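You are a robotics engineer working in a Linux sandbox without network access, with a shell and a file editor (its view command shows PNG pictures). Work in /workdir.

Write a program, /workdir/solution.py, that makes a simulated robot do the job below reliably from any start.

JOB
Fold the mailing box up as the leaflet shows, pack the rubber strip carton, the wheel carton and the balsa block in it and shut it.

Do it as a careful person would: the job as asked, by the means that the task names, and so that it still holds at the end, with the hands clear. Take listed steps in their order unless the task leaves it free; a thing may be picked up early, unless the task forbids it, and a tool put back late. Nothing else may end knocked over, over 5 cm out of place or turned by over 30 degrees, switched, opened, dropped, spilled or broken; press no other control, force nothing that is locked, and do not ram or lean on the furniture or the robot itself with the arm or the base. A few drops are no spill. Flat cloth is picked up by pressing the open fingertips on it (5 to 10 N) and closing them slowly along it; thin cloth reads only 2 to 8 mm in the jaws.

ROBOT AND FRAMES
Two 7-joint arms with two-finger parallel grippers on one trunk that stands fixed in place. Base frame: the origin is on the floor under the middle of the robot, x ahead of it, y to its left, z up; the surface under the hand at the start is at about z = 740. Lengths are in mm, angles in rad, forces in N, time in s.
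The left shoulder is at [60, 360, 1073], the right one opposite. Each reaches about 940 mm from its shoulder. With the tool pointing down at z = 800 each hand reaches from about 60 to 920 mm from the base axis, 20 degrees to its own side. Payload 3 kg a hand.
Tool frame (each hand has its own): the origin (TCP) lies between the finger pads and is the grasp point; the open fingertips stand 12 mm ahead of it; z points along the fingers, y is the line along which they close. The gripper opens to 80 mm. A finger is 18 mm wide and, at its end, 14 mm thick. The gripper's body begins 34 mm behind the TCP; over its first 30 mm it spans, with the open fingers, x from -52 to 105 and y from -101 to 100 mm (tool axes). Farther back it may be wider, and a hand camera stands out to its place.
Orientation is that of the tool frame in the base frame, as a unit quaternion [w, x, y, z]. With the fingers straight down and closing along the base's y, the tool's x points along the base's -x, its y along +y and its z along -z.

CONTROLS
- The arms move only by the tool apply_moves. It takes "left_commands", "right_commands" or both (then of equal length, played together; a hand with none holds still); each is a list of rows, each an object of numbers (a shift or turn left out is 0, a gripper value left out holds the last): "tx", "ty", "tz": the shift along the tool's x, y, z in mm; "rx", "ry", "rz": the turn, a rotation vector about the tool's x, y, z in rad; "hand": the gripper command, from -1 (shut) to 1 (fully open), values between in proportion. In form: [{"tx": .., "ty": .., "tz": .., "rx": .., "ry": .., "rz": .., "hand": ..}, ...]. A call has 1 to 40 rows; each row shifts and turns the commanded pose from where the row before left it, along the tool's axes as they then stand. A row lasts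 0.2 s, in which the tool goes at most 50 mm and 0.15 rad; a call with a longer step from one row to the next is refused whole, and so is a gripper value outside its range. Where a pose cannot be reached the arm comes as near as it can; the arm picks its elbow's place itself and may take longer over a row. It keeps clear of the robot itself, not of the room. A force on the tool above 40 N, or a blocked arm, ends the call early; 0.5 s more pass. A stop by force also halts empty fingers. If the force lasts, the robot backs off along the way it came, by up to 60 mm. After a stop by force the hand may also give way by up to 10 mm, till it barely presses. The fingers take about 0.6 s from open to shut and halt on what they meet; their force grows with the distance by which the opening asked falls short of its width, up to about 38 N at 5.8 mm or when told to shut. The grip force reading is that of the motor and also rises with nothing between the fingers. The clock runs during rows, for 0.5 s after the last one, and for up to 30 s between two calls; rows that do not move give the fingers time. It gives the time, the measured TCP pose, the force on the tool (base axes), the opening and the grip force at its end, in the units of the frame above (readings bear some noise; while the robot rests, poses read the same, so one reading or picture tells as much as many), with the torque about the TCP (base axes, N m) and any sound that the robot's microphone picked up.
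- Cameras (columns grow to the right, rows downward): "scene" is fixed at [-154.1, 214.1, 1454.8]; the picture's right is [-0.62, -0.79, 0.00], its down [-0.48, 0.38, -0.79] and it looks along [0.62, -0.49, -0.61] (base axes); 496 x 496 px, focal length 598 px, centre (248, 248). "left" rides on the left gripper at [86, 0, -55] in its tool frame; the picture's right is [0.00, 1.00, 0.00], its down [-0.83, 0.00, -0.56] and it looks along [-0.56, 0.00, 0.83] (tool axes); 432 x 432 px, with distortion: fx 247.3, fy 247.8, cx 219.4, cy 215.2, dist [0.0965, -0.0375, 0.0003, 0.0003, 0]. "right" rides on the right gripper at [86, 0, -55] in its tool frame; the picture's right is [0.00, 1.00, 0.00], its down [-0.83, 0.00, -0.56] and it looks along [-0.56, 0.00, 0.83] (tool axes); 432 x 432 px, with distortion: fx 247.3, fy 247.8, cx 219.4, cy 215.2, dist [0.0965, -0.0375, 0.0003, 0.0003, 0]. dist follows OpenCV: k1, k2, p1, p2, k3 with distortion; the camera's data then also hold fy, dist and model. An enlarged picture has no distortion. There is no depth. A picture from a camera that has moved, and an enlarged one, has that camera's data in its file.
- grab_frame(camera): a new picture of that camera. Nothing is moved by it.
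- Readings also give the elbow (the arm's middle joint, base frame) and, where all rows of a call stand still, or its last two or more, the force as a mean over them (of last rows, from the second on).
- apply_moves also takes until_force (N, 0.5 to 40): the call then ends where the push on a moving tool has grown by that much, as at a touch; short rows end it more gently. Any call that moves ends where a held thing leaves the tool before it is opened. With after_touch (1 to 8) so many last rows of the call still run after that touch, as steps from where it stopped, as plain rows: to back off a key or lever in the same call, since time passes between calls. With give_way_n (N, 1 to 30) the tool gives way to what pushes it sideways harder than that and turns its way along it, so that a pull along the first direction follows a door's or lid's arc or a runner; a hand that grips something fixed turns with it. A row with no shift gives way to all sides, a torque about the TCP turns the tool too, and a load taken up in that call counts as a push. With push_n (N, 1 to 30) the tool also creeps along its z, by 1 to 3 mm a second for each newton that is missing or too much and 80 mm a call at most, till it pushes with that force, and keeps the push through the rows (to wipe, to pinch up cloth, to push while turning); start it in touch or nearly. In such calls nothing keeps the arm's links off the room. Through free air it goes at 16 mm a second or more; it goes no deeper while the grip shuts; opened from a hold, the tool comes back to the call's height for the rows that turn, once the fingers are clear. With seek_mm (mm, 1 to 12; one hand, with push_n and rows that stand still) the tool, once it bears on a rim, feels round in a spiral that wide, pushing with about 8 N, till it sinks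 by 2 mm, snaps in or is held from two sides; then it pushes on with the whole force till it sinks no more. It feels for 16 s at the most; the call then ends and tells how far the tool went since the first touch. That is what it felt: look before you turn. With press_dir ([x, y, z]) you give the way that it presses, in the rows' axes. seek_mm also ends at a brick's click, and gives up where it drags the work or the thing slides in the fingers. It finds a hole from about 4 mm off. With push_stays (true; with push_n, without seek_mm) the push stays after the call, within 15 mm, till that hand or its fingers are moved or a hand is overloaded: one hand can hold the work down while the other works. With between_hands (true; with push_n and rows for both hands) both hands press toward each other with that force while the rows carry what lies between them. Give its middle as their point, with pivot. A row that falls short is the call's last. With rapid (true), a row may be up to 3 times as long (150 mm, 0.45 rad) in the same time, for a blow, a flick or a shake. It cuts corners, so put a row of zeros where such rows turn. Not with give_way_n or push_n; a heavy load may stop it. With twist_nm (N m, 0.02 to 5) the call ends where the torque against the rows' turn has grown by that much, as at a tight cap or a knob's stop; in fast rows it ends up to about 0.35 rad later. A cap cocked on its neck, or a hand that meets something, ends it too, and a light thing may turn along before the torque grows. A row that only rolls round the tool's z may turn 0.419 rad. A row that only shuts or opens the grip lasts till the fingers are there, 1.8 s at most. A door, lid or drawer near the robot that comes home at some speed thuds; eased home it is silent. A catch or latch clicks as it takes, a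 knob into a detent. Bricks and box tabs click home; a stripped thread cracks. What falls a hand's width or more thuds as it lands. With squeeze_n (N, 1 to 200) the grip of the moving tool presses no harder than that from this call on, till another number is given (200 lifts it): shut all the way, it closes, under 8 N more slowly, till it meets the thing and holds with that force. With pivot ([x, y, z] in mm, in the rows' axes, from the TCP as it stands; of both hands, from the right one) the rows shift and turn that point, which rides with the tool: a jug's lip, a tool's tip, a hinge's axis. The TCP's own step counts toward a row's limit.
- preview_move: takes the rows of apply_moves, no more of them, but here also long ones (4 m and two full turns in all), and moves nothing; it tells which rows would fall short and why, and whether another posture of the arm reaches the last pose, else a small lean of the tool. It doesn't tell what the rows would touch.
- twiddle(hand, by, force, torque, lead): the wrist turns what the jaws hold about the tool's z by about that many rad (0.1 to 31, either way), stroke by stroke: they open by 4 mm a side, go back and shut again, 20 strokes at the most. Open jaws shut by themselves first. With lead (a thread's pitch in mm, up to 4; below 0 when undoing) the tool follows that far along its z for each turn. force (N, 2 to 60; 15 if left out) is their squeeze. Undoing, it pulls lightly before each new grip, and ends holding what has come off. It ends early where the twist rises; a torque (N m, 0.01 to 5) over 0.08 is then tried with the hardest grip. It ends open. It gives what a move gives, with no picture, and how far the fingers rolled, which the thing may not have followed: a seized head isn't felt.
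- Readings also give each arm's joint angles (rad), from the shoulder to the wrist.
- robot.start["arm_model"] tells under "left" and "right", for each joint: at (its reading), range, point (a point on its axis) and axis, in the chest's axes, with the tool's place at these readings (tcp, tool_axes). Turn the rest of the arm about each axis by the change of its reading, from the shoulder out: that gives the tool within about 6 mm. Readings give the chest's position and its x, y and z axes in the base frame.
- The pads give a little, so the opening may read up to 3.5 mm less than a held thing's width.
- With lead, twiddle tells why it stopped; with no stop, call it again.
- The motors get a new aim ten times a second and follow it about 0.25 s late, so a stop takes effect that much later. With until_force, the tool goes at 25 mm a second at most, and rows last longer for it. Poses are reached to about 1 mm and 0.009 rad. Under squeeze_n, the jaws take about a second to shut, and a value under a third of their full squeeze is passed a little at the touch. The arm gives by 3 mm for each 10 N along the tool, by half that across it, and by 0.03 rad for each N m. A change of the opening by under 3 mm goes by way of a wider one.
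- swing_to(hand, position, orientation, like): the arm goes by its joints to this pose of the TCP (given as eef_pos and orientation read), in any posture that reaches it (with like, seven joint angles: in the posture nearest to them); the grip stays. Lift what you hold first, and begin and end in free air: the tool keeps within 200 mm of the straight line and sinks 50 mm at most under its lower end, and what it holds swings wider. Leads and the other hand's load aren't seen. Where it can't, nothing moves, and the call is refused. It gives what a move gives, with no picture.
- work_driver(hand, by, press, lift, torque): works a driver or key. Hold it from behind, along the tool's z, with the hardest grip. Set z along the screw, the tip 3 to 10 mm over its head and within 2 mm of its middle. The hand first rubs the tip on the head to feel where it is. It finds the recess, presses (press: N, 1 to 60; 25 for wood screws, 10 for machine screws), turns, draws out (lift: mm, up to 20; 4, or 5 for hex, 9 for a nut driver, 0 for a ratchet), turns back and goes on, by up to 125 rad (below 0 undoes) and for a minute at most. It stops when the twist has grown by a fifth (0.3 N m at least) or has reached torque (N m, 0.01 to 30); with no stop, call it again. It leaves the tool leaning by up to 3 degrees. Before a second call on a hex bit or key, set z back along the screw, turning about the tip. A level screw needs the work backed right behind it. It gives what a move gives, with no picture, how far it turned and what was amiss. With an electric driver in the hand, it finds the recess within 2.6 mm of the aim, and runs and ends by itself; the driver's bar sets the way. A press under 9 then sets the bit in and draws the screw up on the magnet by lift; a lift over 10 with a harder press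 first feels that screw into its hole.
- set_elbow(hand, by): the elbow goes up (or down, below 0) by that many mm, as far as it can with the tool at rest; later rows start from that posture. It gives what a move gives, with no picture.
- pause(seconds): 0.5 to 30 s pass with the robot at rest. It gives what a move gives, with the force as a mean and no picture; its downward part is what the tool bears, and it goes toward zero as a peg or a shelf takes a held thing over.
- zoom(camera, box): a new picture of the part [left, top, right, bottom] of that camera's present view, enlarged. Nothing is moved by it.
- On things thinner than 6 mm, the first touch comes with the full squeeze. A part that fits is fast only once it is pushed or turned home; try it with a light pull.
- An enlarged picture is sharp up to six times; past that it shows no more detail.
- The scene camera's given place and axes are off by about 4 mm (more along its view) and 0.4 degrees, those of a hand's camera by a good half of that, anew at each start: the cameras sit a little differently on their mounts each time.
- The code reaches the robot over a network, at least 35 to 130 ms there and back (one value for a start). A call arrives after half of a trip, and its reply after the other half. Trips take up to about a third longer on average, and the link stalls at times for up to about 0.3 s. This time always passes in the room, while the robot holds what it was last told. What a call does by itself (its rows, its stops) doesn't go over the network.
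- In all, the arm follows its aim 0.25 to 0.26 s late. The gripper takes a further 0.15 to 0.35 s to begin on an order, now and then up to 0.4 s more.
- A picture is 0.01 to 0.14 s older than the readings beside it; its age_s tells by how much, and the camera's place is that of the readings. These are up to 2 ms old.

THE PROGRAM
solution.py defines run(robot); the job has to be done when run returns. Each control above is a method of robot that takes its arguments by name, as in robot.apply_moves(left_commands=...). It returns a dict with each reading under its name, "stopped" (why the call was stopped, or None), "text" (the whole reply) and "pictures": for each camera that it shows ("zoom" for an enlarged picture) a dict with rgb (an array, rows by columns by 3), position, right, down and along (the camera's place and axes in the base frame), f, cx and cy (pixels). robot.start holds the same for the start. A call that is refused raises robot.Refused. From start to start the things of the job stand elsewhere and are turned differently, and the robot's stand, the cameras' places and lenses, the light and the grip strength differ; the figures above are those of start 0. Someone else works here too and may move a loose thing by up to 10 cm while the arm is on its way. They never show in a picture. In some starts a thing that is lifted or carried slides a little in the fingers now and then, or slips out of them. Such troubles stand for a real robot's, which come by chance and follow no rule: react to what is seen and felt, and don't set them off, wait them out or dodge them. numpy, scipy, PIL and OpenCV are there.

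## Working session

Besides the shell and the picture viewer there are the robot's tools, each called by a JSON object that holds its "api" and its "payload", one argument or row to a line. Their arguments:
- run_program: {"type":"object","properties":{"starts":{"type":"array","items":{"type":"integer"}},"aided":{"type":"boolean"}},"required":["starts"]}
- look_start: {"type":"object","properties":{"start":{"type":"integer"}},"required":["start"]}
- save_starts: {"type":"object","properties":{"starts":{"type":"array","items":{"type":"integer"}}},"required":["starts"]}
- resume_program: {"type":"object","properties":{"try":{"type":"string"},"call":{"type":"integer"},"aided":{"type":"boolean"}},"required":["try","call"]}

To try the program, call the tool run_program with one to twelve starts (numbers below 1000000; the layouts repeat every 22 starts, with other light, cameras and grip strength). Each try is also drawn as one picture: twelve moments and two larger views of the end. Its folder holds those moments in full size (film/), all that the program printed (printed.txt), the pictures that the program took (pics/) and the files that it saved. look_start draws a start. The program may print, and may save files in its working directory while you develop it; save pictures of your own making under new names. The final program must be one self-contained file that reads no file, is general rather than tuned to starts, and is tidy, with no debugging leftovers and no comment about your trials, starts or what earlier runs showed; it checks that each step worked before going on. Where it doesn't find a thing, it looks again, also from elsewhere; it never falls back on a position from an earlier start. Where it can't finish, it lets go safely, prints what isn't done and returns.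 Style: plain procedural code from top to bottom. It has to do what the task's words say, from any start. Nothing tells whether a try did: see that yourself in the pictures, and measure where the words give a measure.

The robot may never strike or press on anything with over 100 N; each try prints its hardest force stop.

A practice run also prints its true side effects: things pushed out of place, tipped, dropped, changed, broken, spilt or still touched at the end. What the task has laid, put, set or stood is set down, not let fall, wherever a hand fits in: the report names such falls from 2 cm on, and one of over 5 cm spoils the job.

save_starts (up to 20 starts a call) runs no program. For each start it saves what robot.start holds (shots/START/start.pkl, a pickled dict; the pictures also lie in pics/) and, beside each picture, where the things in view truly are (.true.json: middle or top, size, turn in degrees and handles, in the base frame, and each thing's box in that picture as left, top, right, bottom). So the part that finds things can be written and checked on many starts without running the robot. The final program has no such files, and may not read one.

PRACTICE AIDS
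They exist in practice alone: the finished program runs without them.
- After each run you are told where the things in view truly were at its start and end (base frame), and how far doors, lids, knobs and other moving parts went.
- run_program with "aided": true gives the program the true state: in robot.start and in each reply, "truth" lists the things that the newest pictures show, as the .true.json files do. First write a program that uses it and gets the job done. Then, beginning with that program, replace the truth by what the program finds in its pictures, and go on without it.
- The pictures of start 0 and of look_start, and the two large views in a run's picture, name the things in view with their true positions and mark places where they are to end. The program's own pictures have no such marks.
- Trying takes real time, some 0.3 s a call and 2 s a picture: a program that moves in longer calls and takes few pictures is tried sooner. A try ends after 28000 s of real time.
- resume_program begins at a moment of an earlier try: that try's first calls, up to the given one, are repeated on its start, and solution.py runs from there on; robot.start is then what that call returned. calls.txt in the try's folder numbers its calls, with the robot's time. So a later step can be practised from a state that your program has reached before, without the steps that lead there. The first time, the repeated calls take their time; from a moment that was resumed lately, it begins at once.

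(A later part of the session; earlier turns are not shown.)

View /workdir/sheet_091f.png

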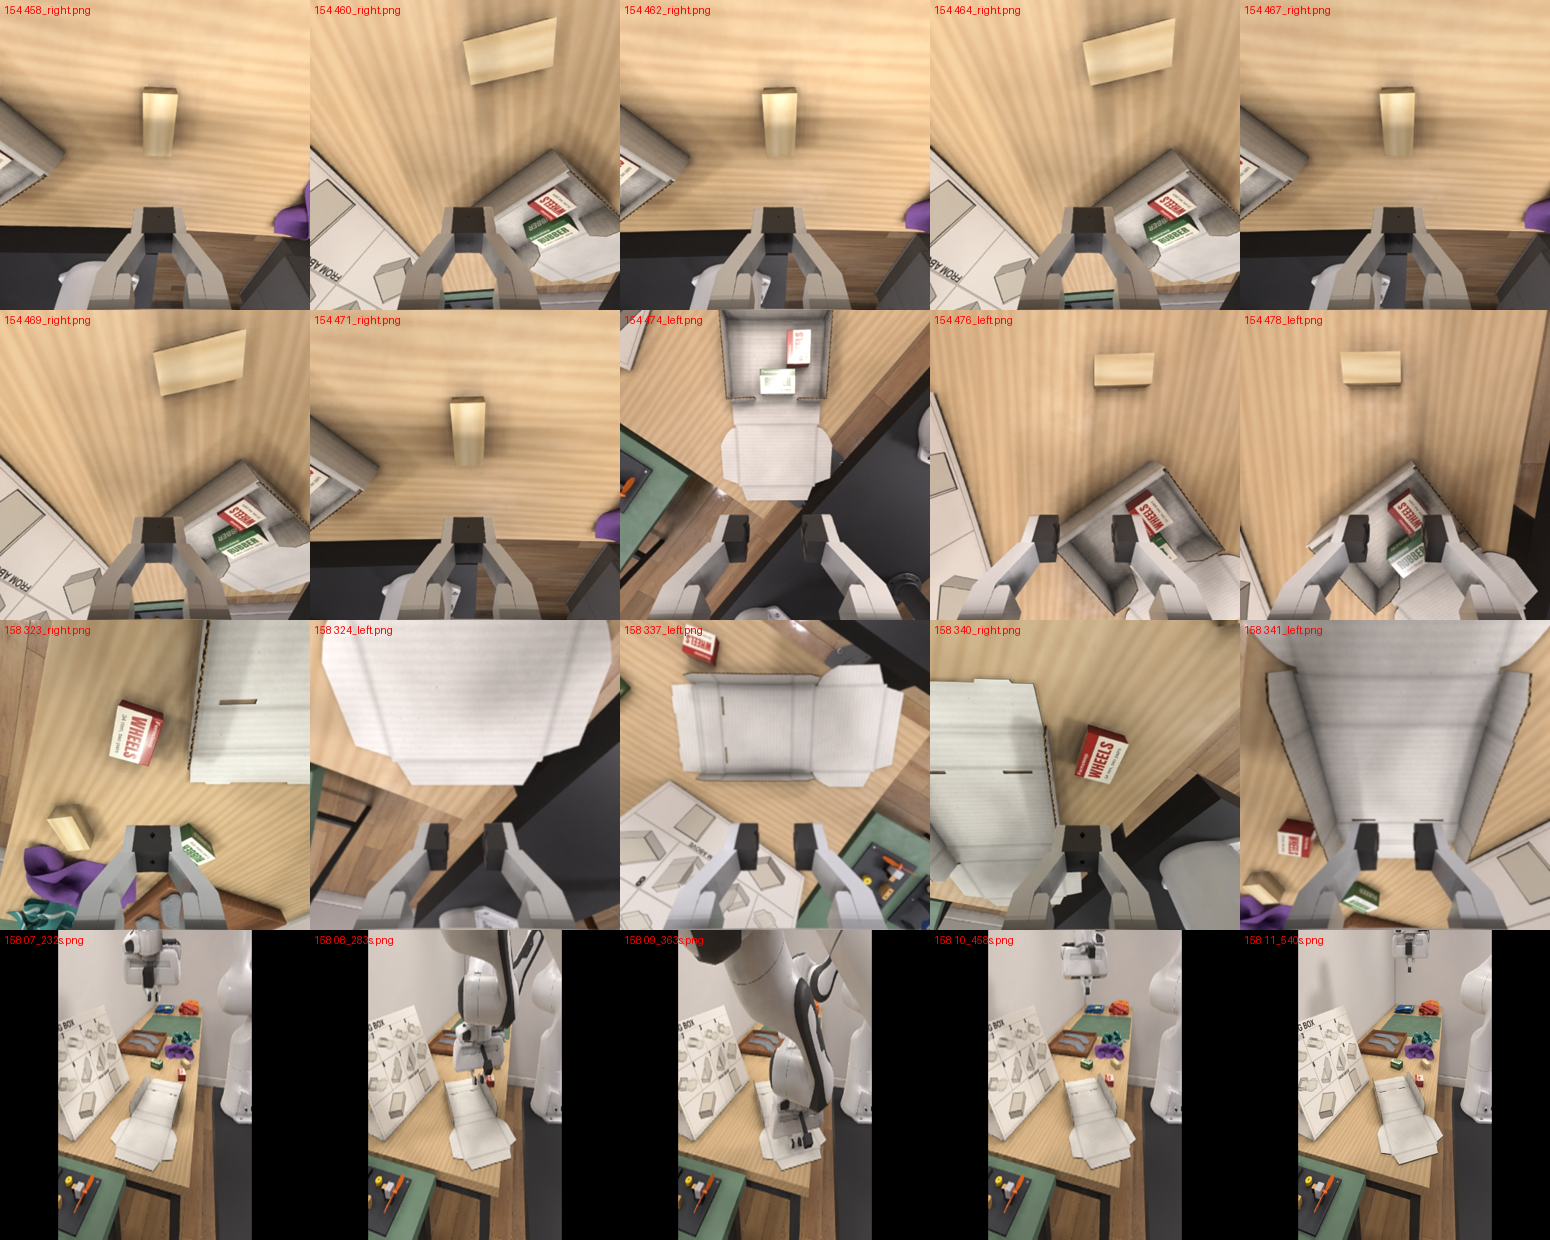

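```bash
cd /workdir/src; cat l_pack.py; cat n_run.py
```

```text
# ---------------------------------------------------------------- packing

GRASP = 7.0                 # fingertip height at which a thing is taken
CARRY = 71.0                # how far it is lifted to pass over the walls, even if it slides in the fingers


def between(start, end, share):
    spin = Rotation.from_rotvec(share * rotation_vector(start[1].T @ end[1]))
    return start[0] + share * (end[0] - start[0]), start[1] @ spin.as_matrix()


def spot_of(name):
    """The place in the box at which a thing is to lie."""
    return vec(*to_base(THINGS[name][1])[:2], S["box"][2] + THINGS[name][1][2])


def room_around(name):
    """A map of the distance to all that stands in the way of a thing or of the fingers that take it."""
    taken = [taken_cells(set(S["things"]) - {name}), grown(taken_cells([]), 8)]
    taken += [draw_thing(other, spot_of(other)) for other in S["packed"]]
    walls = to_cells(to_base(np.c_[PANELS["bottom"][3], np.zeros(4)]))
    return distance_from(cv2.polylines(np.any(taken, 0).astype(np.uint8), [walls], True, 1))


def fingers_beside(name, point, rotation, opening):
    return to_base([point + way * (opening / 2 + 8) * rotation[:, 1] for way in (1, -1)], S["things"][name])


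def has_finger_room(fingers, free):
    """Whether fingers come down there without meeting anything that has been seen, or felt more than once."""
    felt = sum(np.linalg.norm(fingers - bump, axis=1).min() < 14 for bump in S["bumps"])
    return map_at(free, fingers).min() > 12 and felt <= len(fingers)


def way_down(pose):
    """Poses that lead down to a pose. A leaning hand hovers farther back, so that its fingers hide nothing."""
    return [(pose[0] + HOVER * (UP - pose[1][:, 2] * [1, 1, 0]), pose[1]), raised(pose, 28), pose]


def pack_options(name):
    """The ways to take a thing across its width and to set it down at its spot in the box."""
    options, width, free = [], THINGS[name][0][1], room_around(name)
    for camera, yaw in ((0, 0), (0, 180), (180, 0), (180, 180)):
        place, point, rotation = spot_of(name) + [0, 0, yaw], GRASP * UP, tool(camera)
        grasp, put = tips_at(point, rotation, S["things"][name]), tips_at(point + CARD * UP, rotation, place)
        way = [between(raised(grasp, CARRY), raised(put, CARRY - CARD), share) for share in (0, 0.33, 0.67, 1)]
        turned = np.degrees(np.linalg.norm(rotation_vector(grasp[1].T @ put[1])))
        openings = [opening for opening in (width + 10, width + 20)
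                    if has_finger_room(fingers_beside(name, point, rotation, opening), free)]
        if turned < 160 and openings:
            options.append(dict(poses=[raised(grasp, HOVER), grasp, *way, put], point=point, rotation=rotation,
                                across=width, opening=openings[-1], place=place, cost=turned / 10,
                                spare=[name, "bottom"]))
    return options, None


def shift_options(name, place):
    """The ways to shift a thing just above the table. The hand may lean, and may hold it askew or by its ends."""
    options, free = [], room_around(name)
    for camera in range(0, 360, 15):
        askew, across = abs((camera + 45) % 90 - 45), THINGS[name][0][1 - round(camera / 90) % 2]
        for lean in (0, 20, 35):
            span = across / cos(askew) + (18 + lean / 2.5) * np.tan(np.radians(askew))
            rotation, opening = tool(camera, lean, camera + 180), min(span + 20, 80)
            point = (GRASP + lean / 12) * UP + lean / 5 * heading(camera)
            if askew < 40 and span < 72 and has_finger_room(fingers_beside(name, point, rotation, opening), free):
                poses = [*way_down(tips_at(point, rotation, S["things"][name])), tips_at(point, rotation, place)]
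                options.append(dict(poses=poses, point=point, rotation=rotation, across=across, opening=opening,
                                    place=place, cost=(lean + span) / 3 + askew, spare=[name]))
    return options, None


def drag_options(name, place):
    """The ways to draw a thing a short way toward a place by its top, where no grasp reaches it."""
    here = S["things"][name]
    options, way = [], vec(*(place - here)[:2], 0)
    way *= min(45 / np.linalg.norm(way), 1.2)
    for toward in range(120, 241, 10):
        for lean, nearer in ((0, 0), (25, 0), (42, 0), (42, 12))[:1 if is_in_box(here) else 4]:
            rotation = tool(toward + 180, lean, toward)
            height = THINGS[name][0][2] + CARD * is_in_box(here) + half_width(rotation, UP)
            point = height * UP - way / 9 + nearer * heading(toward)
            touch = tips_at(point, rotation, (*here[:2], 0))
            options.append(dict(poses=[*way_down(touch), (touch[0] + way, rotation)], point=point, rotation=rotation,
                                way=way, cost=lean / 3 + nearer, spare=[name, "bottom"]))
    return options, None


def tip_options(name):
    """The ways to tip a thing that stands on a side or an end over by its upper edge, to where there is more room."""
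    place, free, (_, width, height) = S["things"][name], room_around(name), S["sizes"][name]
    beside = vec(*[(x, y, 0) for x in (-20, 20) for y in (20, 35, 50)])
    ahead = max((1, -1), key=lambda sign: map_at(free, to_base(sign * beside, place)).mean())
    options = []
    for rotation in (tool(camera) for camera in (0, 90, 180, 270)):
        edge = width / 2 - 11 + half_width(rotation, heading(90))
        arc = [tips_at(vec(0, ahead * (edge + on), height - down), rotation, place)
               for on, down in ((0, 0), (14, 0), (26, 3), (38, 9))]
        options.append(dict(poses=[raised(arc[0], HOVER - height), *arc], rotation=rotation, spare=[name, "bottom"]))
    return options, None


def places_for_thing(name):
    """Places to which a thing can slide without touching anything, the handiest first."""
    now = S["things"][name]
    places = now + np.stack(np.meshgrid(np.arange(-240, 241, 15), np.arange(-240, 241, 15), [0]), -1).reshape(-1, 3)
    free = distance_from(taken_cells(set(S["things"]) - {name}) | draw_box(S["box"]))
    rim = vec(*[(x, y, 0) for x in (-0.5, 0, 0.5) for y in (-0.5, 0, 0.5)]) * THINGS[name][0]
    rim = to_base(rim, (0, 0, now[2]))[:, :2]
    least = np.minimum(map_at(free, now[:2] + rim) - 3, 8)
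    for share in np.linspace(1, 0.1, 10):
        places = places[(map_at(free, (now + share * (places - now))[:, None, :2] + rim) >= least).all(1)]
    places = places[map_at(S["table"], places) > 48]
    reach = np.min([np.hypot(places[:, 0] - 60, places[:, 1] - 360 * side) for side in SIDE.values()], 0)
    cost = np.linalg.norm(places - now, axis=1) + 3 * np.maximum(reach - 720, 0)
    cost += 3 * np.maximum(80 - map_at(free, places), 0) + 2 * np.maximum(150 - map_at(S["clutter"][-1][1], places), 0)
    return best_places(places, cost, now)


def plan_for(name):
    """A way to pack a thing or, where an upright hand cannot take it, a way to shift it to where one can. Or None."""
    chosen, here = choose(*pack_options(name)), S["things"][name]
    if chosen is None and is_in_box(here):
        return choose(*drag_options(name, spot_of(name)))
    for place in places_for_thing(name) if chosen is None else []:
        S["things"][name] = place
        suits = choose(*pack_options(name))
        S["things"][name] = here
        chosen = suits and (choose(*shift_options(name, place)) or choose(*drag_options(name, place)))
        if chosen:
            break
    return chosen


def is_in_box(place):
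    return (abs(to_box(vec(*place[:2], 0))[:2]) < [80, 66]).all()


def sight_thing(name, hand):
    """Finds a thing again from the hand that hovers over it. Tells whether it lies about where it was taken to be."""
    before = S["things"][name]
    place = search_thing(name, [take_picture(hand)], before, 160, 2)
    if place is None:
        find_thing(name, [look_from(before[:2], 440, BASE)])
        return False
    place[2] = before[2] + (place[2] - before[2] + 90) % 180 - 90
    about_there = np.linalg.norm(place - before) < 20
    if not about_there or S["failures"] % 3 < 2:        # a grasp that keeps failing goes by the view from above
        S["things"][name] = place
    return about_there


def take(name, work):
    """Closes the hovering hand on a thing. Gives the pose in which it holds it."""
    hand, grasp = work["hand"], tips_at(work["point"], work["rotation"], S["things"][name])
    move(hand, [raised(grasp, 28)], grip=work["opening"])
    if move(hand, [grasp], step=5, until_force=5):
        S["bumps"] += list(fingers_beside(name, work["point"], work["rotation"], work["opening"]))
        raise RuntimeError(f"the fingers met something beside the {name}")
    set_grip(hand, 0)
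    if not work["across"] - 5 < width_of(hand) < work["opening"] - 5:
        raise RuntimeError(f"the {name} is not between the fingers")
    return grasp


def bring(name, hand, poses):
    """Carries a held thing through poses. Should it slip out, it is looked for under the hand."""
    try:
        move(hand, poses, step=24)
    finally:
        S["things"][name] = vec(*pose_of(hand)[0][:2], S["things"][name][2])
    if width_of(hand) < 20:
        raise RuntimeError(f"the {name} has slipped out")


def set_down(hand, pose, opening):
    move(hand, [raised(pose, -5)], step=3, until_force=3)
    set_grip(hand, opening)
    lift(hand)


def drag(name, work):
    """Draws a thing along with the fingertips pressed lightly on its top. It lags a little behind them."""
    hand, place = work["hand"], S["things"][name]
    press(hand, tips_at(work["point"], work["rotation"], (*place[:2], 0)), 6, 7)
    S["things"][name] = place + 0.7 * work["way"]
    move(hand, [(S["aim"][hand][0] + work["way"], S["aim"][hand][1])], step=6)
    move(hand, way_down(S["aim"][hand])[1::-1])


def lay_flat(name):
    """Looks straight down on a thing that may have fallen, and tips it over if it stands on a side or an end."""
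    for _ in range(8):
        before = S["things"][name]
        pictures = [look_from(before[:2], 280, BASE)]
        S["things"][name] = search_thing(name, pictures, before, 160, 2)
        if S["things"][name] is None:
            S["things"][name] = before
            find_thing(name, pictures)
        if np.linalg.norm((S["things"][name] - before)[:2]) > 15:
            continue
        if S["sizes"][name] == THINGS[name][0]:
            return
        work = get_ready(tip_options, name)[0]
        hand, arc = work["hand"], work["poses"][1:]
        move(hand, [raised(work["poses"][0], -45)], grip=0)
        if not move(hand, [raised(arc[0], THINGS[name][0][2] + 7 - S["sizes"][name][2])], step=4, until_force=2):
            lift(hand)
            return
        bear_down(hand, 7)
        move(hand, [raised(pose, S["aim"][hand][0][2] - arc[0][0][2]) for pose in arc[1:]], step=4)
        lift(hand)
        find_box()
    raise RuntimeError(f"the {name} does not lie flat")


def put_in_box(name, work, grasp):
    """Lifts a held thing over the wall and sets it down at its spot; if that is not free, back where it lay."""
    hand, (over, put) = work["hand"], work["poses"][-2:]
    bring(name, hand, [raised(grasp, CARRY), over])
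    if move(hand, [raised(put, 14)], step=5, until_force=8):
        bring(name, hand, [over, raised(grasp, CARRY), raised(grasp, 14)])
        set_down(hand, grasp, work["opening"])
        raise RuntimeError(f"the {name} does not go into its place")
    set_down(hand, put, work["across"] + 6)
    picture = take_picture(hand)
    find_box()
    seen = search_thing(name, [picture], work["place"], 110, 2)
    if seen is None or not is_in_box(seen):
        raise RuntimeError(f"the {name} is not to be seen in the box")


def pack(name):
    """Packs a thing. One that an upright hand cannot take where it lies is first shifted to a handier place."""
    if S["failures"]:
        S["faces"][name] = 4
        lay_flat(name)
        S["faces"][name] = 2
    for _ in range(9):
        chosen = plan_for(name)
        if (chosen is None or "way" in chosen[0]) and np.linalg.norm((S["things"][name] - spot_of(name))[:2]) < 10:
            break
        if chosen:
            go(chosen)
        work = (chosen or get_ready(pack_options, name))[0]
        if not sight_thing(name, work["hand"]):
            continue
        if "way" in work:
            drag(name, work)
        elif is_in_box(work["place"]):
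            put_in_box(name, work, take(name, work))
            break
        else:
            bring(name, work["hand"], [raised(take(name, work), 6), raised(work["poses"][-1], 6)])
            set_down(work["hand"], work["poses"][-1], work["opening"])
    else:
        raise RuntimeError(f"the {name} does not stay where it is seen")
    del S["things"][name]
    S["packed"].append(name)


# ---------------------------------------------------------------- the job

def job_steps():
    """The steps in the leaflet's order; the side that the arms reach where the blank lies comes first."""
    sides = sorted(SIDES.values(), key=lambda name: choose(*fold_options(name)) is None)
    return ([(f"fold up the {name}", stand_up, name, 146, 72) for name in sides]
            + [(f"fold in the {name}", stand_up, name, 156 + 6 * sy, 80 + 2 * sy) for (_, sy), name in EARS.items()]
            + [("roll in the front wall", roll_front_wall)]
            + [(f"pack the {name}", pack, name) for name in THINGS]
            + [(f"crease the {name}", stand_up, name, 165, 90) for name in WINGS.values()]
            + [("crease the flap", stand_up, "flap", 100, 42), ("shut the lid", shut_lid)])


def attempt(title, step, *arguments):
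    """Does a step, and after a mishap backs off, looks again and repeats it. Tells whether it got done."""
    S.update(tried=[], barred=[])
    for failures in range(10):
        S["failures"] = failures
        try:
            if failures:
                back_off()
                if step is not survey:
                    find_box()
            step(*arguments)
            return True
        except (RuntimeError, ValueError, S["robot"].Refused) as mishap:
            print(f"{title}: {mishap}")
    return False


def withdraw():
    back_off()
    go(choose([{"poses": [PARK["left"]], "hand": "left"}]))


def run(robot):
    S.update(
        robot=robot,
        readings=dict(robot.start),
        clicks=0,                                       # how many have been heard
        mounts={hand: np.zeros(6) for hand in SIDE},    # each hand camera's shift and turn on its mount
        casts={},                                       # how much warmer than usual a camera shows things
        box=None,                                       # its place
        angles=dict.fromkeys(PANELS, 0.0),              # how far each crease is folded
        things={},                                      # the places of those not yet packed
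        faces=dict.fromkeys(THINGS, 1),                 # how many of its faces a thing may have uppermost
        sizes={},                                       # its length, width and height as it lies
        packed=[],
        bumps=[],                                       # where fingers have met something unseen
        clutter=[(275, np.zeros(MAP_SHAPE))],           # heights, with maps of the distance to all that is as high
    )
    S["aim"] = {hand: pose_of(hand) for hand in SIDE}   # the commanded poses
    steps = job_steps() if attempt("find the box and the things", survey) else [("the whole job", None)]
    while steps and steps[0][1] and attempt(*steps[0]):
        steps.pop(0)
    try:
        withdraw()
    except (RuntimeError, ValueError, robot.Refused) as mishap:
        print(f"withdraw the hands: {mishap}")
    print("Not done: " + ", ".join(title for title, *_ in steps) if steps else "The box is packed and shut.")
```

```bash
cd /workdir/src; cat k_fold.py; cat i_look.py; cat h_things.py
```

```text
# ---------------------------------------------------------------- folding the sides, ears, wings and flap

def length_of(name):
    """From a panel's crease to its far edge."""
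    _, crease, outward, outline = PANELS[name]
    return ((np.array(outline) - crease) @ heading(outward)[:2]).max()


def edge_pose(name, work, out, height):
    """Shut fingertips at a height, their face at a distance outward of a panel's crease."""
    _, crease, outward, _ = PANELS[name]
    way, along = heading(outward), abs(heading(outward + 90))
    point = vec(*crease, height) + work["at"] * along + (out + half_width(work["rotation"], way)) * way
    return tips_at(point, work["rotation"])


def pushing_pose(name, work, angle):
    """Where the fingers stand when they have pushed a panel round to an angle."""
    if name in EARS.values():                   # an ear is drawn upward on its way, so that it clears the bottom
        sx, sy = next(key for key in EARS if EARS[key] == name)
        side = min(S["angles"][SIDES[sx]], 84) - np.interp(angle, [0, 60, 110, 150], [0, 8, 8, 0])
        rotation, shift = panel_frames({**S["angles"], name: angle, SIDES[sx]: side})[name]
        fingers = work["rotation"]
        away = -panel_frames({**S["angles"], name: max(angle, 20)})[name][0][:, 2] * [1, 1, 0]
        corner = sum(half * fingers[:, k] * np.clip(3 * fingers[:, k] @ away, -1, 1) for k, half in ((0, 9), (1, 13.3)))
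        return tips_at(rotation @ vec(120 * sx, 113 * sy - 2, 0) + shift + corner * [1, 1, 0], fingers)
    length, c, s = length_of(name), cos(angle), sin(angle)
    if angle > 90:
        return edge_pose(name, work, (length - 11) * c - 0.5 * s, 1.5 + (length - 11) * s + 0.5 * c)
    return edge_pose(name, work, length * c + 1.5 * s - np.interp(angle, [40, 60, 90], [6, 3, 2]),
                     max(length * s - np.interp(angle, [40, 60, 90], [7, 10, 11]), 2))


def fold_options(name):
    """The ways to push a panel round with one hand while the other holds the box down."""
    (x, y), outward = PANELS[name][1:3]
    if name in EARS.values():
        works = [dict(rotation=tool(camera)) for camera in (90, -90, 0, 180)]
        works += [dict(rotation=tool(toward + 180, 20, toward), cost=30)
                  for toward in (outward, PANELS[PANELS[name][0]][2])]
        holds = (press_options([(0, -0.8 * y)]) + press_options([(0, 148 if y < 0 else -105)], cost=5)
                 + press_options([(0, 245)], cost=20))
    elif name in SIDES.values():
        works = [dict(at=at, rotation=tool(camera), cost=15 * (camera % 180 == 0))
                 for at in (-62, 62) for camera in (90, -90, outward + 180)]
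        holds = (press_options([(-x / 8, -52), (-x / 8, 52)], width=44)
                 + press_options([(-0.6 * x, -58), (-0.6 * x, 58)], cost=25))
    elif name in WINGS.values():
        works = [dict(at=181, rotation=tool(-90)), dict(at=243, rotation=tool(90))]
        holds = press_options([(-x / 4, 245)], [90], lean=25, toward=90)
        for at, camera, cost in ((255, 90, 10), (168, -90, 10), (152, -90, 30)):
            holds += press_options([(-0.53 * x, at)], [camera], cost=cost)
    else:
        works = [dict(at=at, rotation=tool(camera)) for at in (-58, 58) for camera in (90, 90 - 90 * np.sign(at))]
        holds = []
        for at in (-49, 49):
            holds += press_options([(at, 185)], [90 - 90 * np.sign(at)]) + press_options([(at, 163)], [-90], cost=25)
    for work in works:
        if name in EARS.values():
            first = pushing_pose(name, work, -40)
        else:
            first = edge_pose(name, work, length_of(name) + 13, 1)
        hover = raised(first, TABLE + HOVER + TIP - first[0][2])
        pushes = [pushing_pose(name, work, angle) for angle in (50, 90, 125, 160)]
        work.update(poses=[hover, first, *pushes], spare=[name])
    return works, holds


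def feel_edge(name, work, length):
    """Slides the fingertips in just above the table till they bear on a panel's edge.

    Gives the edge's distance from the crease and the fingertips' height, or None if no edge lies there.
    """
    hand, way = work["hand"], heading(PANELS[name][2])
    above = max(tips_of(hand)[2], 4)
    move(hand, [edge_pose(name, work, length + 13, height) for height in (above, min(above, 14), 4)], grip=0)
    move(hand, [edge_pose(name, work, length + 9, 2.5)], step=3)
    height = 0.8 - 0.7 * (tips_of(hand)[2] - 2.5)
    for out in np.arange(length + 3, length - 18, -4):
        move(hand, [edge_pose(name, work, out, height)], step=2.5)
        if force_on(hand) @ way > 3.5 + max(force_on(hand)[2] - 1, 0):
            found = out + (pose_of(hand)[0] - S["aim"][hand][0]) @ frame()[1] @ way
            return np.clip(found, length - 9, length + 3), height
        height += 0.6 * (0.8 - tips_of(hand)[2])
    return None


def raise_edge(name, work):
    """Lifts a panel by its edge, if it lies flat, so that it stays up far enough for the fingers to get behind it."""
    hand, way = work["hand"], heading(PANELS[name][2])
    for bite in (6.5, 8, 8):
        felt = feel_edge(name, work, length_of(name))
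        if felt is None:
            return
        length, height = felt
        arc = [edge_pose(name, work, (length - bite) * cos(angle), (length - bite + 3) * sin(angle) + height)
               for angle in (0, 3, 7, 13, 20, 27, 34, 42)]
        move(hand, arc[:6], step=5)
        if force_on(hand) @ way > 2.5:
            move(hand, arc[6:] + [edge_pose(name, work, length + 4, length / 2)], step=9)
            felt = feel_edge(name, work, length_of(name))
            if felt is not None:                # the push has shifted the box a little
                S["box"] = S["box"] + [*(frame()[1] @ way * min(felt[0] + 1 - length_of(name), 0))[:2], 0]
            return
        move(hand, [edge_pose(name, work, length + 13, length / 2)], step=12)
    raise RuntimeError(f"the {name} slips off the fingers")


def stand_up(name, over, least):
    """Folds a panel well past upright, so that it springs back to no less than the least angle."""
    chosen = work, hold = get_ready(fold_options, name)
    hand, begin = work["hand"], -40 if name in EARS.values() else 14
    glance(chosen)
    press(hold["hand"], tips_at(hold["point"], hold["rotation"]), hold["width"], 15 if S["failures"] % 2 else 19)
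    if name in EARS.values():
        move(hand, [raised(pushing_pose(name, work, begin), 50), pushing_pose(name, work, begin)], grip=0)
    else:
        raise_edge(name, work)
    if S["angles"][name] > 45:                  # it was folded before, but not far enough
        over = min(over + 4 * S["failures"], 154 if name in SIDES.values() else 176)
    move(hand, [pushing_pose(name, work, angle) for angle in np.r_[begin:50:7, 50:over - 6:13]], step=12)
    move(hand, [pushing_pose(name, work, over)], step=3)
    call("pause", seconds=10)
    move(hand, [pushing_pose(name, work, angle) for angle in np.linspace(over, 0.66 * over - 35, 5)[1:]], step=20)
    S["angles"][name] = 45.0
    lift_both(hand)
    S["angles"][name] = standing_angle(find_box(), name)
    if S["angles"][name] < least:
        raise RuntimeError(f"the {name} does not stay up")


# ---------------------------------------------------------------- rolling the front wall

def roll_point(front, top, inner, along):
    """A point along the inner wall, outward of the front crease and up, with the three creases at these angles."""
    angles = np.cumsum([front, top, inner])
    return vec(45, 6.7, along) @ np.c_[cos(angles), sin(angles)] + [0, 1.5]


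def jaw_pose(work, out, height, width=0, lean=0, tilt=0):
    """Jaws that close across the front wall, the inner finger's far face at a distance outward of the front crease.

    The hand leans across the wall, and tilts along it, away from its camera.
    """
    rotation = turn(heading(0), lean) @ work["rotation"] @ turn((0, 1, 0), tilt)
    return tips_at(vec(work["at"], -79 - out, height) - (width / 2 + 13.3) * turn(heading(0), lean)[:, 1], rotation)


def side_pose(work, out, height):
    """Shut fingertips outward of the side that the other hand does not hold."""
    return tips_at(vec(-work["pair"] * (107 + out), -50, height), work["rotation"])


def roll_options():
    """The ways to roll the front wall with one hand while the other holds the box by a side."""
    works = [dict(at=at, pair=sx, rotation=tool(camera), cost=abs(at) / 2)
             for at in (-25, -5, 5, 25) for sx in SIDES for camera in (0, 180)]
    for work in works:
        work["spare"] = ["front wall", "wall top", "inner wall", SIDES[-work["pair"]]]
        work["poses"] = [jaw_pose(work, 109, HOVER), side_pose(work, 26, 85), side_pose(work, 26, 35),
                         jaw_pose(work, 109, 1), jaw_pose(work, 0, 85, 44), jaw_pose(work, -40, 6, 28),
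                         jaw_pose(work, -22, 9, 10, tilt=15)]
    return works, [pinch_option(sx, 50, tool(90, 15, 90), pair=sx, spare=[SIDES[sx]]) for sx in SIDES]


def raise_front_wall(work):
    """Lifts the front wall by its edge and lets it settle, then gets behind it and opens the jaws under its edge."""
    hand = work["hand"]
    shapes = (0, 0, 0), (2, 1, 1), (5, 2, 1), (9, 3, 2), (16, 5, 4), (28, 9, 7), (42, 13, 10), (54, 16, 12)
    bites = vec((4.5, 0), (4.5, 0), (4.5, 0), (4, 0.5), (3.5, 2), (3, 4), (2.5, 5.5), (2.5, 6.5))
    for harder in (0, 1, 2, 2.5):
        felt = feel_edge("front wall", work, 95.5)
        length, height = felt or (95.5, 2.0)
        edge = np.array([roll_point(*shape, max(length, 92) - 51.7) for shape in shapes])
        if felt:
            move(hand, [jaw_pose(work, *point) for point in edge - bites + [-harder, height - 1.8]], step=9, rest=3)
            slipped = force_on(hand)[1] > -1.0
            back = edge[6] - [0, 7], edge[5] - [0, 7], (length + 3, edge[4, 1]), (length + 3, 16)
            move(hand, [jaw_pose(work, *point) for point in back], step=20)
            if slipped:
                continue
        move(hand, [jaw_pose(work, *point) for point in edge[4:] - [2, 11]], step=14)
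        move(hand, [S["aim"][hand]], grip=44, rest=6)
        if np.linalg.norm(force_on(hand)) > 2.2:
            return
    raise RuntimeError("the front wall slips off the fingers")


def lock_inner_wall(work):
    """Folds the inner wall down between the jaws and presses its tabs home with the palm. Tells if they clicked."""
    hand, clicks = work["hand"], S["clicks"]
    move(hand, [jaw_pose(work, out, up, 44) for out, up in ((-39, 27), (-40, 18), (-40, 6))], step=6)
    for _ in range(3):
        for height in (6, 8, 10, 12):           # a slight pull upward eases the tabs along the bottom
            move(hand, [jaw_pose(work, -16.3, height)], step=2, grip=0, rest=4, squeeze_n=200)
            if width_of(hand) < 9.8:
                break
        move(hand, [jaw_pose(work, -16.3, 7, tilt=15)], step=2, squeeze_n=12)
        for height in np.arange(5, -7, -2):
            if force_on(hand)[2] < 22 and S["clicks"] < clicks + 2:
                move(hand, [jaw_pose(work, -16.3, height, tilt=15)], step=1.5)
        if S["clicks"] > clicks:
            break
    set_grip(hand, 26, squeeze_n=200)
    return S["clicks"] > clicks


def roll_front_wall():
    """Brings the front wall up, rolls its top and the inner wall over the ears and presses the tabs home."""
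    if S["angles"]["inner wall"] > 90:
        return
    chosen = work, hold = get_ready(roll_options)
    hand = work["hand"]
    glance(chosen)
    pinch(hold)
    bear_down(hold["hand"], 20)
    if not gets_through(hand, work["poses"][1:]):
        raise RuntimeError("the arms would be in each other's way")
    move(hand, [side_pose(work, 26, 85), side_pose(work, 26, 35)], grip=0)
    move(hand, [side_pose(work, 0, 35)], step=6, rest=5)        # a side that sags would lift its ear into the roll
    move(hand, [side_pose(work, 16, 40), side_pose(work, 16, 85), jaw_pose(work, 109, 85)])
    if S["angles"]["inner wall"]:               # it was rolled before and has sprung half open
        move(hand, [jaw_pose(work, -8, 24, 70)], grip=70)
        way = (50, 26), (40, 32), (28, 37), (14, 41), (1.5, 43)
        move(hand, [jaw_pose(work, face - 83.3, up, 70) for face, up in way], step=6)
        move(hand, [jaw_pose(work, -56, 43, 44)], step=3, grip=44)
    else:
        raise_front_wall(work)
        S["angles"].update({"front wall": 52.0, "wall top": 55.0, "inner wall": 34.0})
        shapes = (77, 20, 10, 34), (81, 35, 13, 33), (83, 52, 16, 32), (85, 66, 22, 32), (86, 76, 30, 32)
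        leans = 4, 4, 0, 0, -4
        move(hand, [jaw_pose(work, *roll_point(*shape), 44, lean) for shape, lean in zip(shapes, leans)], step=8)
        move(hand, [jaw_pose(work, -36, 38, 44)], step=6)
    if not lock_inner_wall(work):
        raise RuntimeError("the tabs did not click home")
    S["angles"].update({"front wall": 89.0, "wall top": 87.0, "inner wall": 94.0})
    S["angles"].update(dict.fromkeys([*SIDES.values(), EARS[-1, -1], EARS[1, -1]], 89.0))
    set_grip(hold["hand"], 30)
    lift_both(hand)


# ---------------------------------------------------------------- looking

BASE = (0, 0, 0)            # the place whose frame has the base's axes


def view_option(point, camera, height, place=None, **more):
    """The pose in which a hand's camera looks down from a height above a point."""
    rotation = tool(camera, 21, camera + 180)
    tips = vec(*point, height) - rotation @ vec(86, 0, -55 - TIP)
    return dict(more, rotation=rotation, point=point, poses=[tips_at(tips, rotation, place)])


def look_from(point, height, place=None, cameras=(90, -90, 0, 180), **more):
    """A picture from above a point, or from as near to it as an arm comes."""
    for aside in (0, 70, 140, 220, 300):
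        chosen = choose([view_option(point + aside * heading(azimuth)[:2], camera, height, place, **more)
                         for camera in cameras for azimuth in (range(0, 360, 60) if aside else [0])])
        if chosen:
            break
    go(chosen)
    return take_picture(chosen[0]["hand"])


def look_over_table(ahead):
    """Two pictures from high up that together show the table."""
    go(choose([view_option((ahead, 230), 90, 560, BASE, hand="left")],
              [view_option((ahead, -270), -90, 560, BASE, hand="right")]))
    return [take_picture(hand) for hand in SIDE]


def find_thing(name, pictures):
    """Finds a thing in the pictures, or else in new ones from other places, which join them."""
    for point in ((450, -450), (700, -250), (700, 50), (450, -100), (450, 300), None):
        place = search_thing(name, pictures, vec(640, -120), 600, CELL)
        if place is not None:
            S["things"][name] = place
            return
        if point is None:
            raise RuntimeError(f"the {name} is not to be seen")
        pictures.append(look_from(point, 440, BASE))


def survey():
    """Finds the flat blank and the things, calibrates the hand cameras on the blank and maps the table."""
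    S["casts"] = {}
    for hand in SIDE:
        lift(hand, 340)
    pictures = look_over_table(560 - 50 * (S["failures"] % 3))
    S["box"] = search_box(pictures)
    views = (90, [90], "left"), (210, [0, 180], "left"), (-70, [-90], "right"), (-230, [0, 180], "right")
    for y, cameras, hand in views:
        pictures.append(look_from(vec(0, y), 440, cameras=cameras, hand=hand))
    S["box"] = search_box(pictures[2:])
    if not fit_box(pictures[2:], calibrate=True):
        S["box"] = None
        raise RuntimeError("the box is not to be seen")
    for name in THINGS:
        find_thing(name, pictures)
    pictures.append(look_from(np.mean(list(S["things"].values()), 0)[:2], 500, BASE))
    for name in THINGS:
        find_thing(name, pictures)
    map_table(pictures)


def shows_all_of(picture, place):
    return in_view(picture, to_base([50 * heading(azimuth) + 27 * UP for azimuth in range(0, 360, 45)], place)).all()


def seen_again(name, picture):
    """A thing's place in a picture that shows all of it and all of its last place; else None."""
    before = S["things"][name]
    place = search_thing(name, [picture], before, 170, CELL) if shows_all_of(picture, before) else None
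    return place if place is not None and shows_all_of(picture, place) else None


def find_things():
    """Finds all the things again from above, since someone may have moved one."""
    picture = None
    for name, before in S["things"].items():
        place = picture and seen_again(name, picture)
        if place is None:
            picture = look_from(before[:2], 440, BASE)
            place = search_thing(name, [picture], before, 170, CELL)
        if place is None:
            find_thing(name, [picture])
        else:
            S["things"][name] = place


def check_things(pictures):
    """Checks that no picture shows a thing away from its place."""
    for name, before in S["things"].items():
        places = [seen_again(name, picture) for picture in pictures]
        if any(place is not None and np.linalg.norm((place - before)[:2]) > 30 for place in places):
            raise RuntimeError(f"the {name} is not where it was")


def find_box():
    """Finds the box again from above, and the things that lie around it. Gives the picture."""
    pictures = [look_from(vec(0, 0 if S["angles"]["lid"] else 120 if S["packed"] else 45), 420)]
    before = S["box"]
    if fit_box(pictures) < 0.72:                # it may have been pushed
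        pictures.append(look_from(vec(0, 0 if S["packed"] else 150), 500))
        best = 0, before
        nearby = [vec(*to_base((x, y, 0))[:2], before[2]) for x in (-30, 0, 30) for y in range(-60, 61, 30)]
        for guess in [search_box(pictures)] + nearby:
            S["box"] = guess
            share = fit_box(pictures) if np.linalg.norm((guess - before) * [1, 1, 3]) < 220 else 0
            best = (share, S["box"]) if share > best[0] else best
        S["box"] = best[1]
        if not best[0]:
            raise RuntimeError("the box is not to be seen")
    for name in S["things"]:
        place = seen_again(name, pictures[0])
        if place is not None:
            S["things"][name] = place
    return pictures[0]


def glance(options):
    """Checks the box's place from where the hands hover. In a repeated step it has just been found from above."""
    pictures = [take_picture(option["hand"]) for option in options if "rotation" in option]
    if not fit_box(pictures, slack=1.0) and not S["failures"]:
        raise RuntimeError("the box is not where it was")
    return pictures


# ---------------------------------------------------------------- finding the things and the free table

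def shares_of(pictures, points, tests):
    """For each colour test, its mean over the pictures that show a grid point. Nearer pictures count more."""
    sums, total = np.zeros((len(tests), *points.shape[:2])), np.zeros(points.shape[:2])
    for picture in pictures:
        colours, shown = from_above(picture, points)
        weight = shown * (500 / np.linalg.norm(points - picture["position"], axis=-1)) ** 4
        sums += [weight * test(colours) for test in tests]
        total += weight
    return (sums / np.maximum(total, 1e-9)).astype(np.float32)


def own_colour(name, colours, cell):
    """How much each colour is like a carton's printed band, or like balsa."""
    warmth, greenness, brightness = np.moveaxis(colours, -1, 0)
    tint = greenness - 0.15 * warmth            # zero for the table, for white card and for any blend of them
    if name == "balsa block":                   # paler than the wood around it, which may lie in a hand's shadow
        pale, wood = brightness - greenness - warmth / 2, is_wood(colours).astype(np.float32)
        pale -= cv2.GaussianBlur(pale * wood, (0, 0), 40 / cell) / (cv2.GaussianBlur(wood, (0, 0), 40 / cell) + 0.05)
        return np.clip(pale / 0.16, 0, 1) * (warmth > -0.29) * (greenness > -0.035) * (tint < 0.08)
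    return np.clip(tint / (0.1 if name == "rubber strip carton" else -0.1) - 0.2, 0, 1) * (warmth > -0.55)


def match_thing(name, size, printed, pictures, middle, reach, cell):
    """How well and at which place (x, y, yaw) a thing's upper face, printed or plain, shows best."""
    length, width, height = size
    corner = middle[:2] - reach
    points = grid_points(corner, [int(2 * reach / cell)] * 2, cell, height)
    own, card, wood = shares_of(pictures, points, [lambda colours: own_colour(name, colours, cell), is_card, is_wood])
    in_box = inside(PANELS["bottom"][3], to_box(points) / 1.05)
    card = np.maximum(card, in_box * (1 - own) * (1 - wood))        # the bottom lies in the walls' shade
    if name != "balsa block":                   # a wide patch of the colour belongs to something else
        own *= 1 - grown(grown(own > 0.5, -32 * CELL / cell), 44 * CELL / cell)
    else:                                       # any wood in the box is the block; its dark sides count with the table
        own = np.where(in_box, wood, own)
        wood = cv2.morphologyEx(wood, cv2.MORPH_CLOSE, np.ones([2 * int(11 / cell) + 1] * 2))
    ground = np.maximum(wood, card * map_at(grown(draw_box(S["box"]), 20), points))
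    offsets = np.dstack(np.meshgrid(*[cell * np.arange(-int(56 / cell), int(56 / cell) + 1)] * 2, indexing="ij"))
    best = 0, None
    for yaw in np.arange(0, 360 if printed else 180, 2 * cell):
        x, y = np.moveaxis(offsets @ turn(UP, yaw)[:2, :2], -1, 0)
        past_end, past_side = abs(x) - length / 2, abs(y) - width / 2
        face = np.clip(0.5 - np.maximum(past_end, past_side) / cell, 0, 1)
        ends = (past_end > 1) & (past_end < 10) & (past_side < 0)
        sides = (past_side > 1) & (past_side < 10) & (past_end < 0)
        if not printed:
            around, parts = np.maximum(ground - own, 0), [(own, face), (own, face)]
        else:
            band, margin = (face * np.clip(0.5 + (sign * y - width / 4) / cell, 0, 1) for sign in (1, -1))
            around, parts = np.maximum(ground, 0.6 * own), [(own, band), (card, margin), (np.maximum(card, own), face)]
            parts.append((np.minimum(0.6 + own, 1.15), (abs(y) < 7) & (abs(x) < length / 3)))       # the lettering
        strips = ends & (x > 0), ends & (x < 0), sides & (y > 0), sides & (y < 0)
        parts += [(np.sqrt(around), strip) for strip in strips]
        match = np.prod([correlate(image, part / part.sum()) for image, part in parts], 0)
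        if match.max() > best[0]:
            best = match.max(), vec(*corner + cell * vec(*np.unravel_index(match.argmax(), match.shape)), yaw)
    return best


def search_thing(name, pictures, middle, reach, cell):
    """The place of a thing, or None if nothing looks like it. One that has fallen may show any of its faces."""
    length, width, height = size = THINGS[name][0]
    faces = [(size, name != "balsa block"), (size, False),
             ((length, height, width), False), ((width, height, length), False)]
    found = [(*match_thing(name, *face, pictures, middle, reach, cell), face[0]) for face in faces[:S["faces"][name]]]
    score, place, S["sizes"][name] = max(found, key=lambda match: match[0])
    return place if score >= 0.13 else None


def draw_thing(name, place):
    drawn = np.zeros(MAP_SHAPE, np.uint8)
    corners = vec((1, 1, 0), (1, -1, 0), (-1, -1, 0), (-1, 1, 0)) * THINGS[name][0] / 2
    return cv2.fillPoly(drawn, [to_cells(to_base(corners, place))], 1)


def distance_from(mask):
    return CELL * cv2.distanceTransform(1 - mask.astype(np.uint8), cv2.DIST_L2, 5)


def map_table(pictures):
    """Maps where the table is bare, where other things lie on it and where the tall leaflets stand."""
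    points = grid_points(MAP_CORNER, MAP_SHAPE, CELL, 0)
    wood, card, floor, seen = shares_of(pictures, points, [is_wood, is_card, is_floor, lambda colours: 1])
    ours = grown(draw_box(S["box"]), 8)
    for name, place in S["things"].items():
        ours |= grown(draw_thing(name, place), 16)
    tabletop = np.where(ours, 0, wood * (1 - floor) - floor)
    best = -np.inf, None
    for azimuth in range(-60, 61):                  # the front edge is the line that best parts table from floor
        ahead = np.clip(points @ heading(azimuth) / CELL, 0, 200).astype(int)
        step = np.correlate(np.bincount(ahead.ravel(), tabletop.ravel()), [-1] * 5 + [1] * 5)[25:120]
        if step.max() > best[0]:
            best = step.max(), ahead >= step.argmax() + 30
    behind_edge = grown(best[1], -8) > 0
    bare = grown(grown((wood > 0.25) | (ours > 0), 8), -8) > 0
    tall = grown(grown(grown((card > 0.5) & (ours == 0), 12), -56), 52) & ~bare
    tall |= grown(tall, 200) & (seen < 0.5)
    strewn = grown(grown(~bare & behind_edge, -8), 8)
    S["table"] = distance_from(1 - grown(grown(bare & best[1] & (grown(floor * (1 - ours) > 0.6, -4) == 0), -24), 24))
    S["clutter"] = [(42, distance_from(strewn)), (110, distance_from(grown(strewn, -64))), (275, distance_from(tall))]
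```

```bash
cd /workdir; ls -d */091* 091* 2>/dev/null | head -20; ls; sed -n 1,200p src/j_carry.py
```

```text
runs/091_start153
runs/091_start154
runs/091_start155
runs/091_start156
runs/091_start157
runs/091_start158
runs/091_start159
runs/091_start160
runs/091_start161
runs/091_start162
runs/091_start163
runs/091_start268
__pycache__
cast.pkl
dev
pics
runs
sheet.py
sheet2.py
sheet_085_0.png
sheet_085_1.png
sheet_085_hand.png
sheet_091f.png
sheet_268.png
shots
solution.py
solution_081.py
solution_085.py
solution_088.py
solution_091.py
src
src_074
src_080
src_081
src_085
src_091
src_pre
start0
t136.py
t268.py
tall.py
tcast.py
tcast2.py


# ---------------------------------------------------------------- holding and shifting the box

def press_options(points, cameras=(90, -90), width=20, lean=0, toward=0, cost=0):
    """Ways to hold the box down with the fingertips."""
    options = []
    for x, y in points:
        for camera in cameras:
            rotation = tool(camera, lean, toward)
            point = vec(x, y, CARD + half_width(rotation, UP))
            if map_at(S["table"], to_base(point)) > 20:
                touch = tips_at(point, rotation)
                options.append(dict(poses=[raised(touch, HOVER - point[2]), touch], point=point, rotation=rotation,
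                                    width=width, cost=cost))
    return options


def press(hand, touch, width, force):
    """Sets the fingertips, a width apart, on a surface and bears down on it."""
    move(hand, [raised(touch, 55), raised(touch, 14), raised(touch, 4)], grip=width)
    move(hand, [(2 * S["aim"][hand][0] - pose_of(hand)[0] - 6 * UP, touch[1])], step=1.3)
    bear_down(hand, force)


def pinch_option(sx, y, rotation, **more):
    point = vec(96.5 * sx, y, 23)
    grasp = tips_at(point, rotation)
    return dict(more, poses=[raised(grasp, HOVER - 23), grasp], point=point, rotation=rotation, sx=sx)


def pinch(option):
    """Takes a side wall between the fingers. The wall comes upright, and the box shifts to suit."""
    hand, grasp = option["hand"], tips_at(option["point"], option["rotation"])
    move(hand, [raised(grasp, 50)], grip=30 if S["packed"] else 44)
    move(hand, [grasp], step=25)
    set_grip(hand, 0)
    if not 1.2 < width_of(hand) < 6:
        raise RuntimeError("the side wall is not between the fingers")


def taken_cells(names):
    """The map cells under the named things and under all that is no part of the job, but for what the box overlaps."""
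    clutter = (S["clutter"][0][1] == 0) & (grown(draw_box(S["box"]), 24 if S["failures"] else 0) == 0)
    return np.any([draw_thing(name, S["things"][name]) for name in names] + [clutter], 0)


def best_places(places, costs, now):
    """The cheapest places that differ well from each other and from the present one; more of them after a mishap."""
    best, count, spacing = [now], 16 + 16 * S["failures"], 40 - 3 * S["failures"]
    for place in places[np.argsort(costs)]:
        if len(best) < count and np.linalg.norm((place - best) * [1, 1, 2], axis=1).min() > spacing:
            best.append(place)
    return best[1:]


def spread(points, places):
    """Where points of the box's frame lie on the table, for each of many places of the box."""
    (x, y), c, s = points.T[:2], cos(places[:, 2:]), sin(places[:, 2:])
    return places[:, None, :2] + np.dstack([c * x - s * y, s * x + c * y])


def places_for_box():
    """Places to which the box can slide without touching anything, the handiest for the arms first."""
    rim = np.vstack(cv2.findContours(draw_box(S["box"]), cv2.RETR_LIST, cv2.CHAIN_APPROX_NONE)[0])[::3, 0, ::-1]
    rim = to_box(np.c_[MAP_CORNER + CELL * rim, np.zeros(len(rim))])
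    free = distance_from(taken_cells(S["things"]))
    axes = np.arange(360, 680, 15.0), np.arange(-330, 300, 15.0), np.arange(-30, 91, 10.0)
    places = np.stack(np.meshgrid(*axes), -1).reshape(-1, 3)
    borne = vec((-90, -80), (90, -80), (-90, 80), (90, 80), (0, 200 if S["packed"] else -120))
    places = places[map_at(S["table"], spread(borne, places)).min(1) > 12]
    least = np.minimum(map_at(free, spread(rim, S["box"][None])) - 3, 12)
    for share in np.linspace(1, 0.1, 10):
        places = places[(map_at(free, spread(rim, S["box"] + share * (places - S["box"]))) >= least).all(1)]
    middle = spread(vec((0, 110 if S["packed"] else -30)), places)[:, 0]
    cost = (((middle - [500, 0]) / [70, 150]) ** 2).sum(1) + (places[:, 2] / 30) ** 2       # square between the arms
    cost += (((places - S["box"]) / [300, 300, 90]) ** 2).sum(1)                            # a short way off
    cost += (np.maximum(40 - map_at(free, spread(rim, places)).min(1), 0) / 18) ** 2        # with room around it
    cost += (np.maximum(300 - map_at(S["clutter"][-1][1], places), 0) / 30) ** 2            # away from the leaflet
    cost += (np.maximum(210 - spread(rim, places)[..., 0].min(1), 0) / 20) ** 2             # and from the trunk
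    return best_places(places, cost, S["box"])


def sliding(option, place, shares):
    """The poses of a hand that holds a side wall, at shares of the box's way to a place."""
    return [tips_at(option["point"], option["rotation"], S["box"] + share * (place - S["box"])) for share in shares]


def carry_options(place):
    options = []
    for sx in (sx for sx in SIDES if S["angles"][SIDES[sx]] > 60):
        for camera in (90, -90):
            option = pinch_option(sx, 28, tool(camera), spare=list(PANELS))
            option["poses"] += sliding(option, place, (0.5, 1))
            options.append(option)
    return options


def carry(chosen, place):
    """Slides the box to a place by a side wall."""
    go(chosen)
    work, pictures = chosen[0], glance(chosen)
    pinch(work)
    if not S["failures"]:
        check_things(pictures + [take_picture("scene")])
    move(work["hand"], sliding(work, place, np.linspace(0.1, 1, 10)), step=20)
    S["box"] = place.copy()
    set_grip(work["hand"], 30)
    lift(work["hand"])
    find_box()


def shift_box_for(options_for, *arguments):
    """Slides the box to a place at which the arms can do a step, if there is one."""
    find_things()
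    here = S["box"]
    for place in places_for_box():
        way = choose(carry_options(place))
        S["box"] = place
        suits = way and choose(*options_for(*arguments))
        S["box"] = here
        if suits:
            carry(way, place)
            return


def get_ready(options_for, *arguments):
    """Brings the hands over a step's start. Where no postures reach, the box is first shifted to where some do."""
    chosen = choose(*options_for(*arguments))
    if chosen is None:
        shift_box_for(options_for, *arguments)
        chosen = choose(*options_for(*arguments))
    go(chosen)
    return chosen
```

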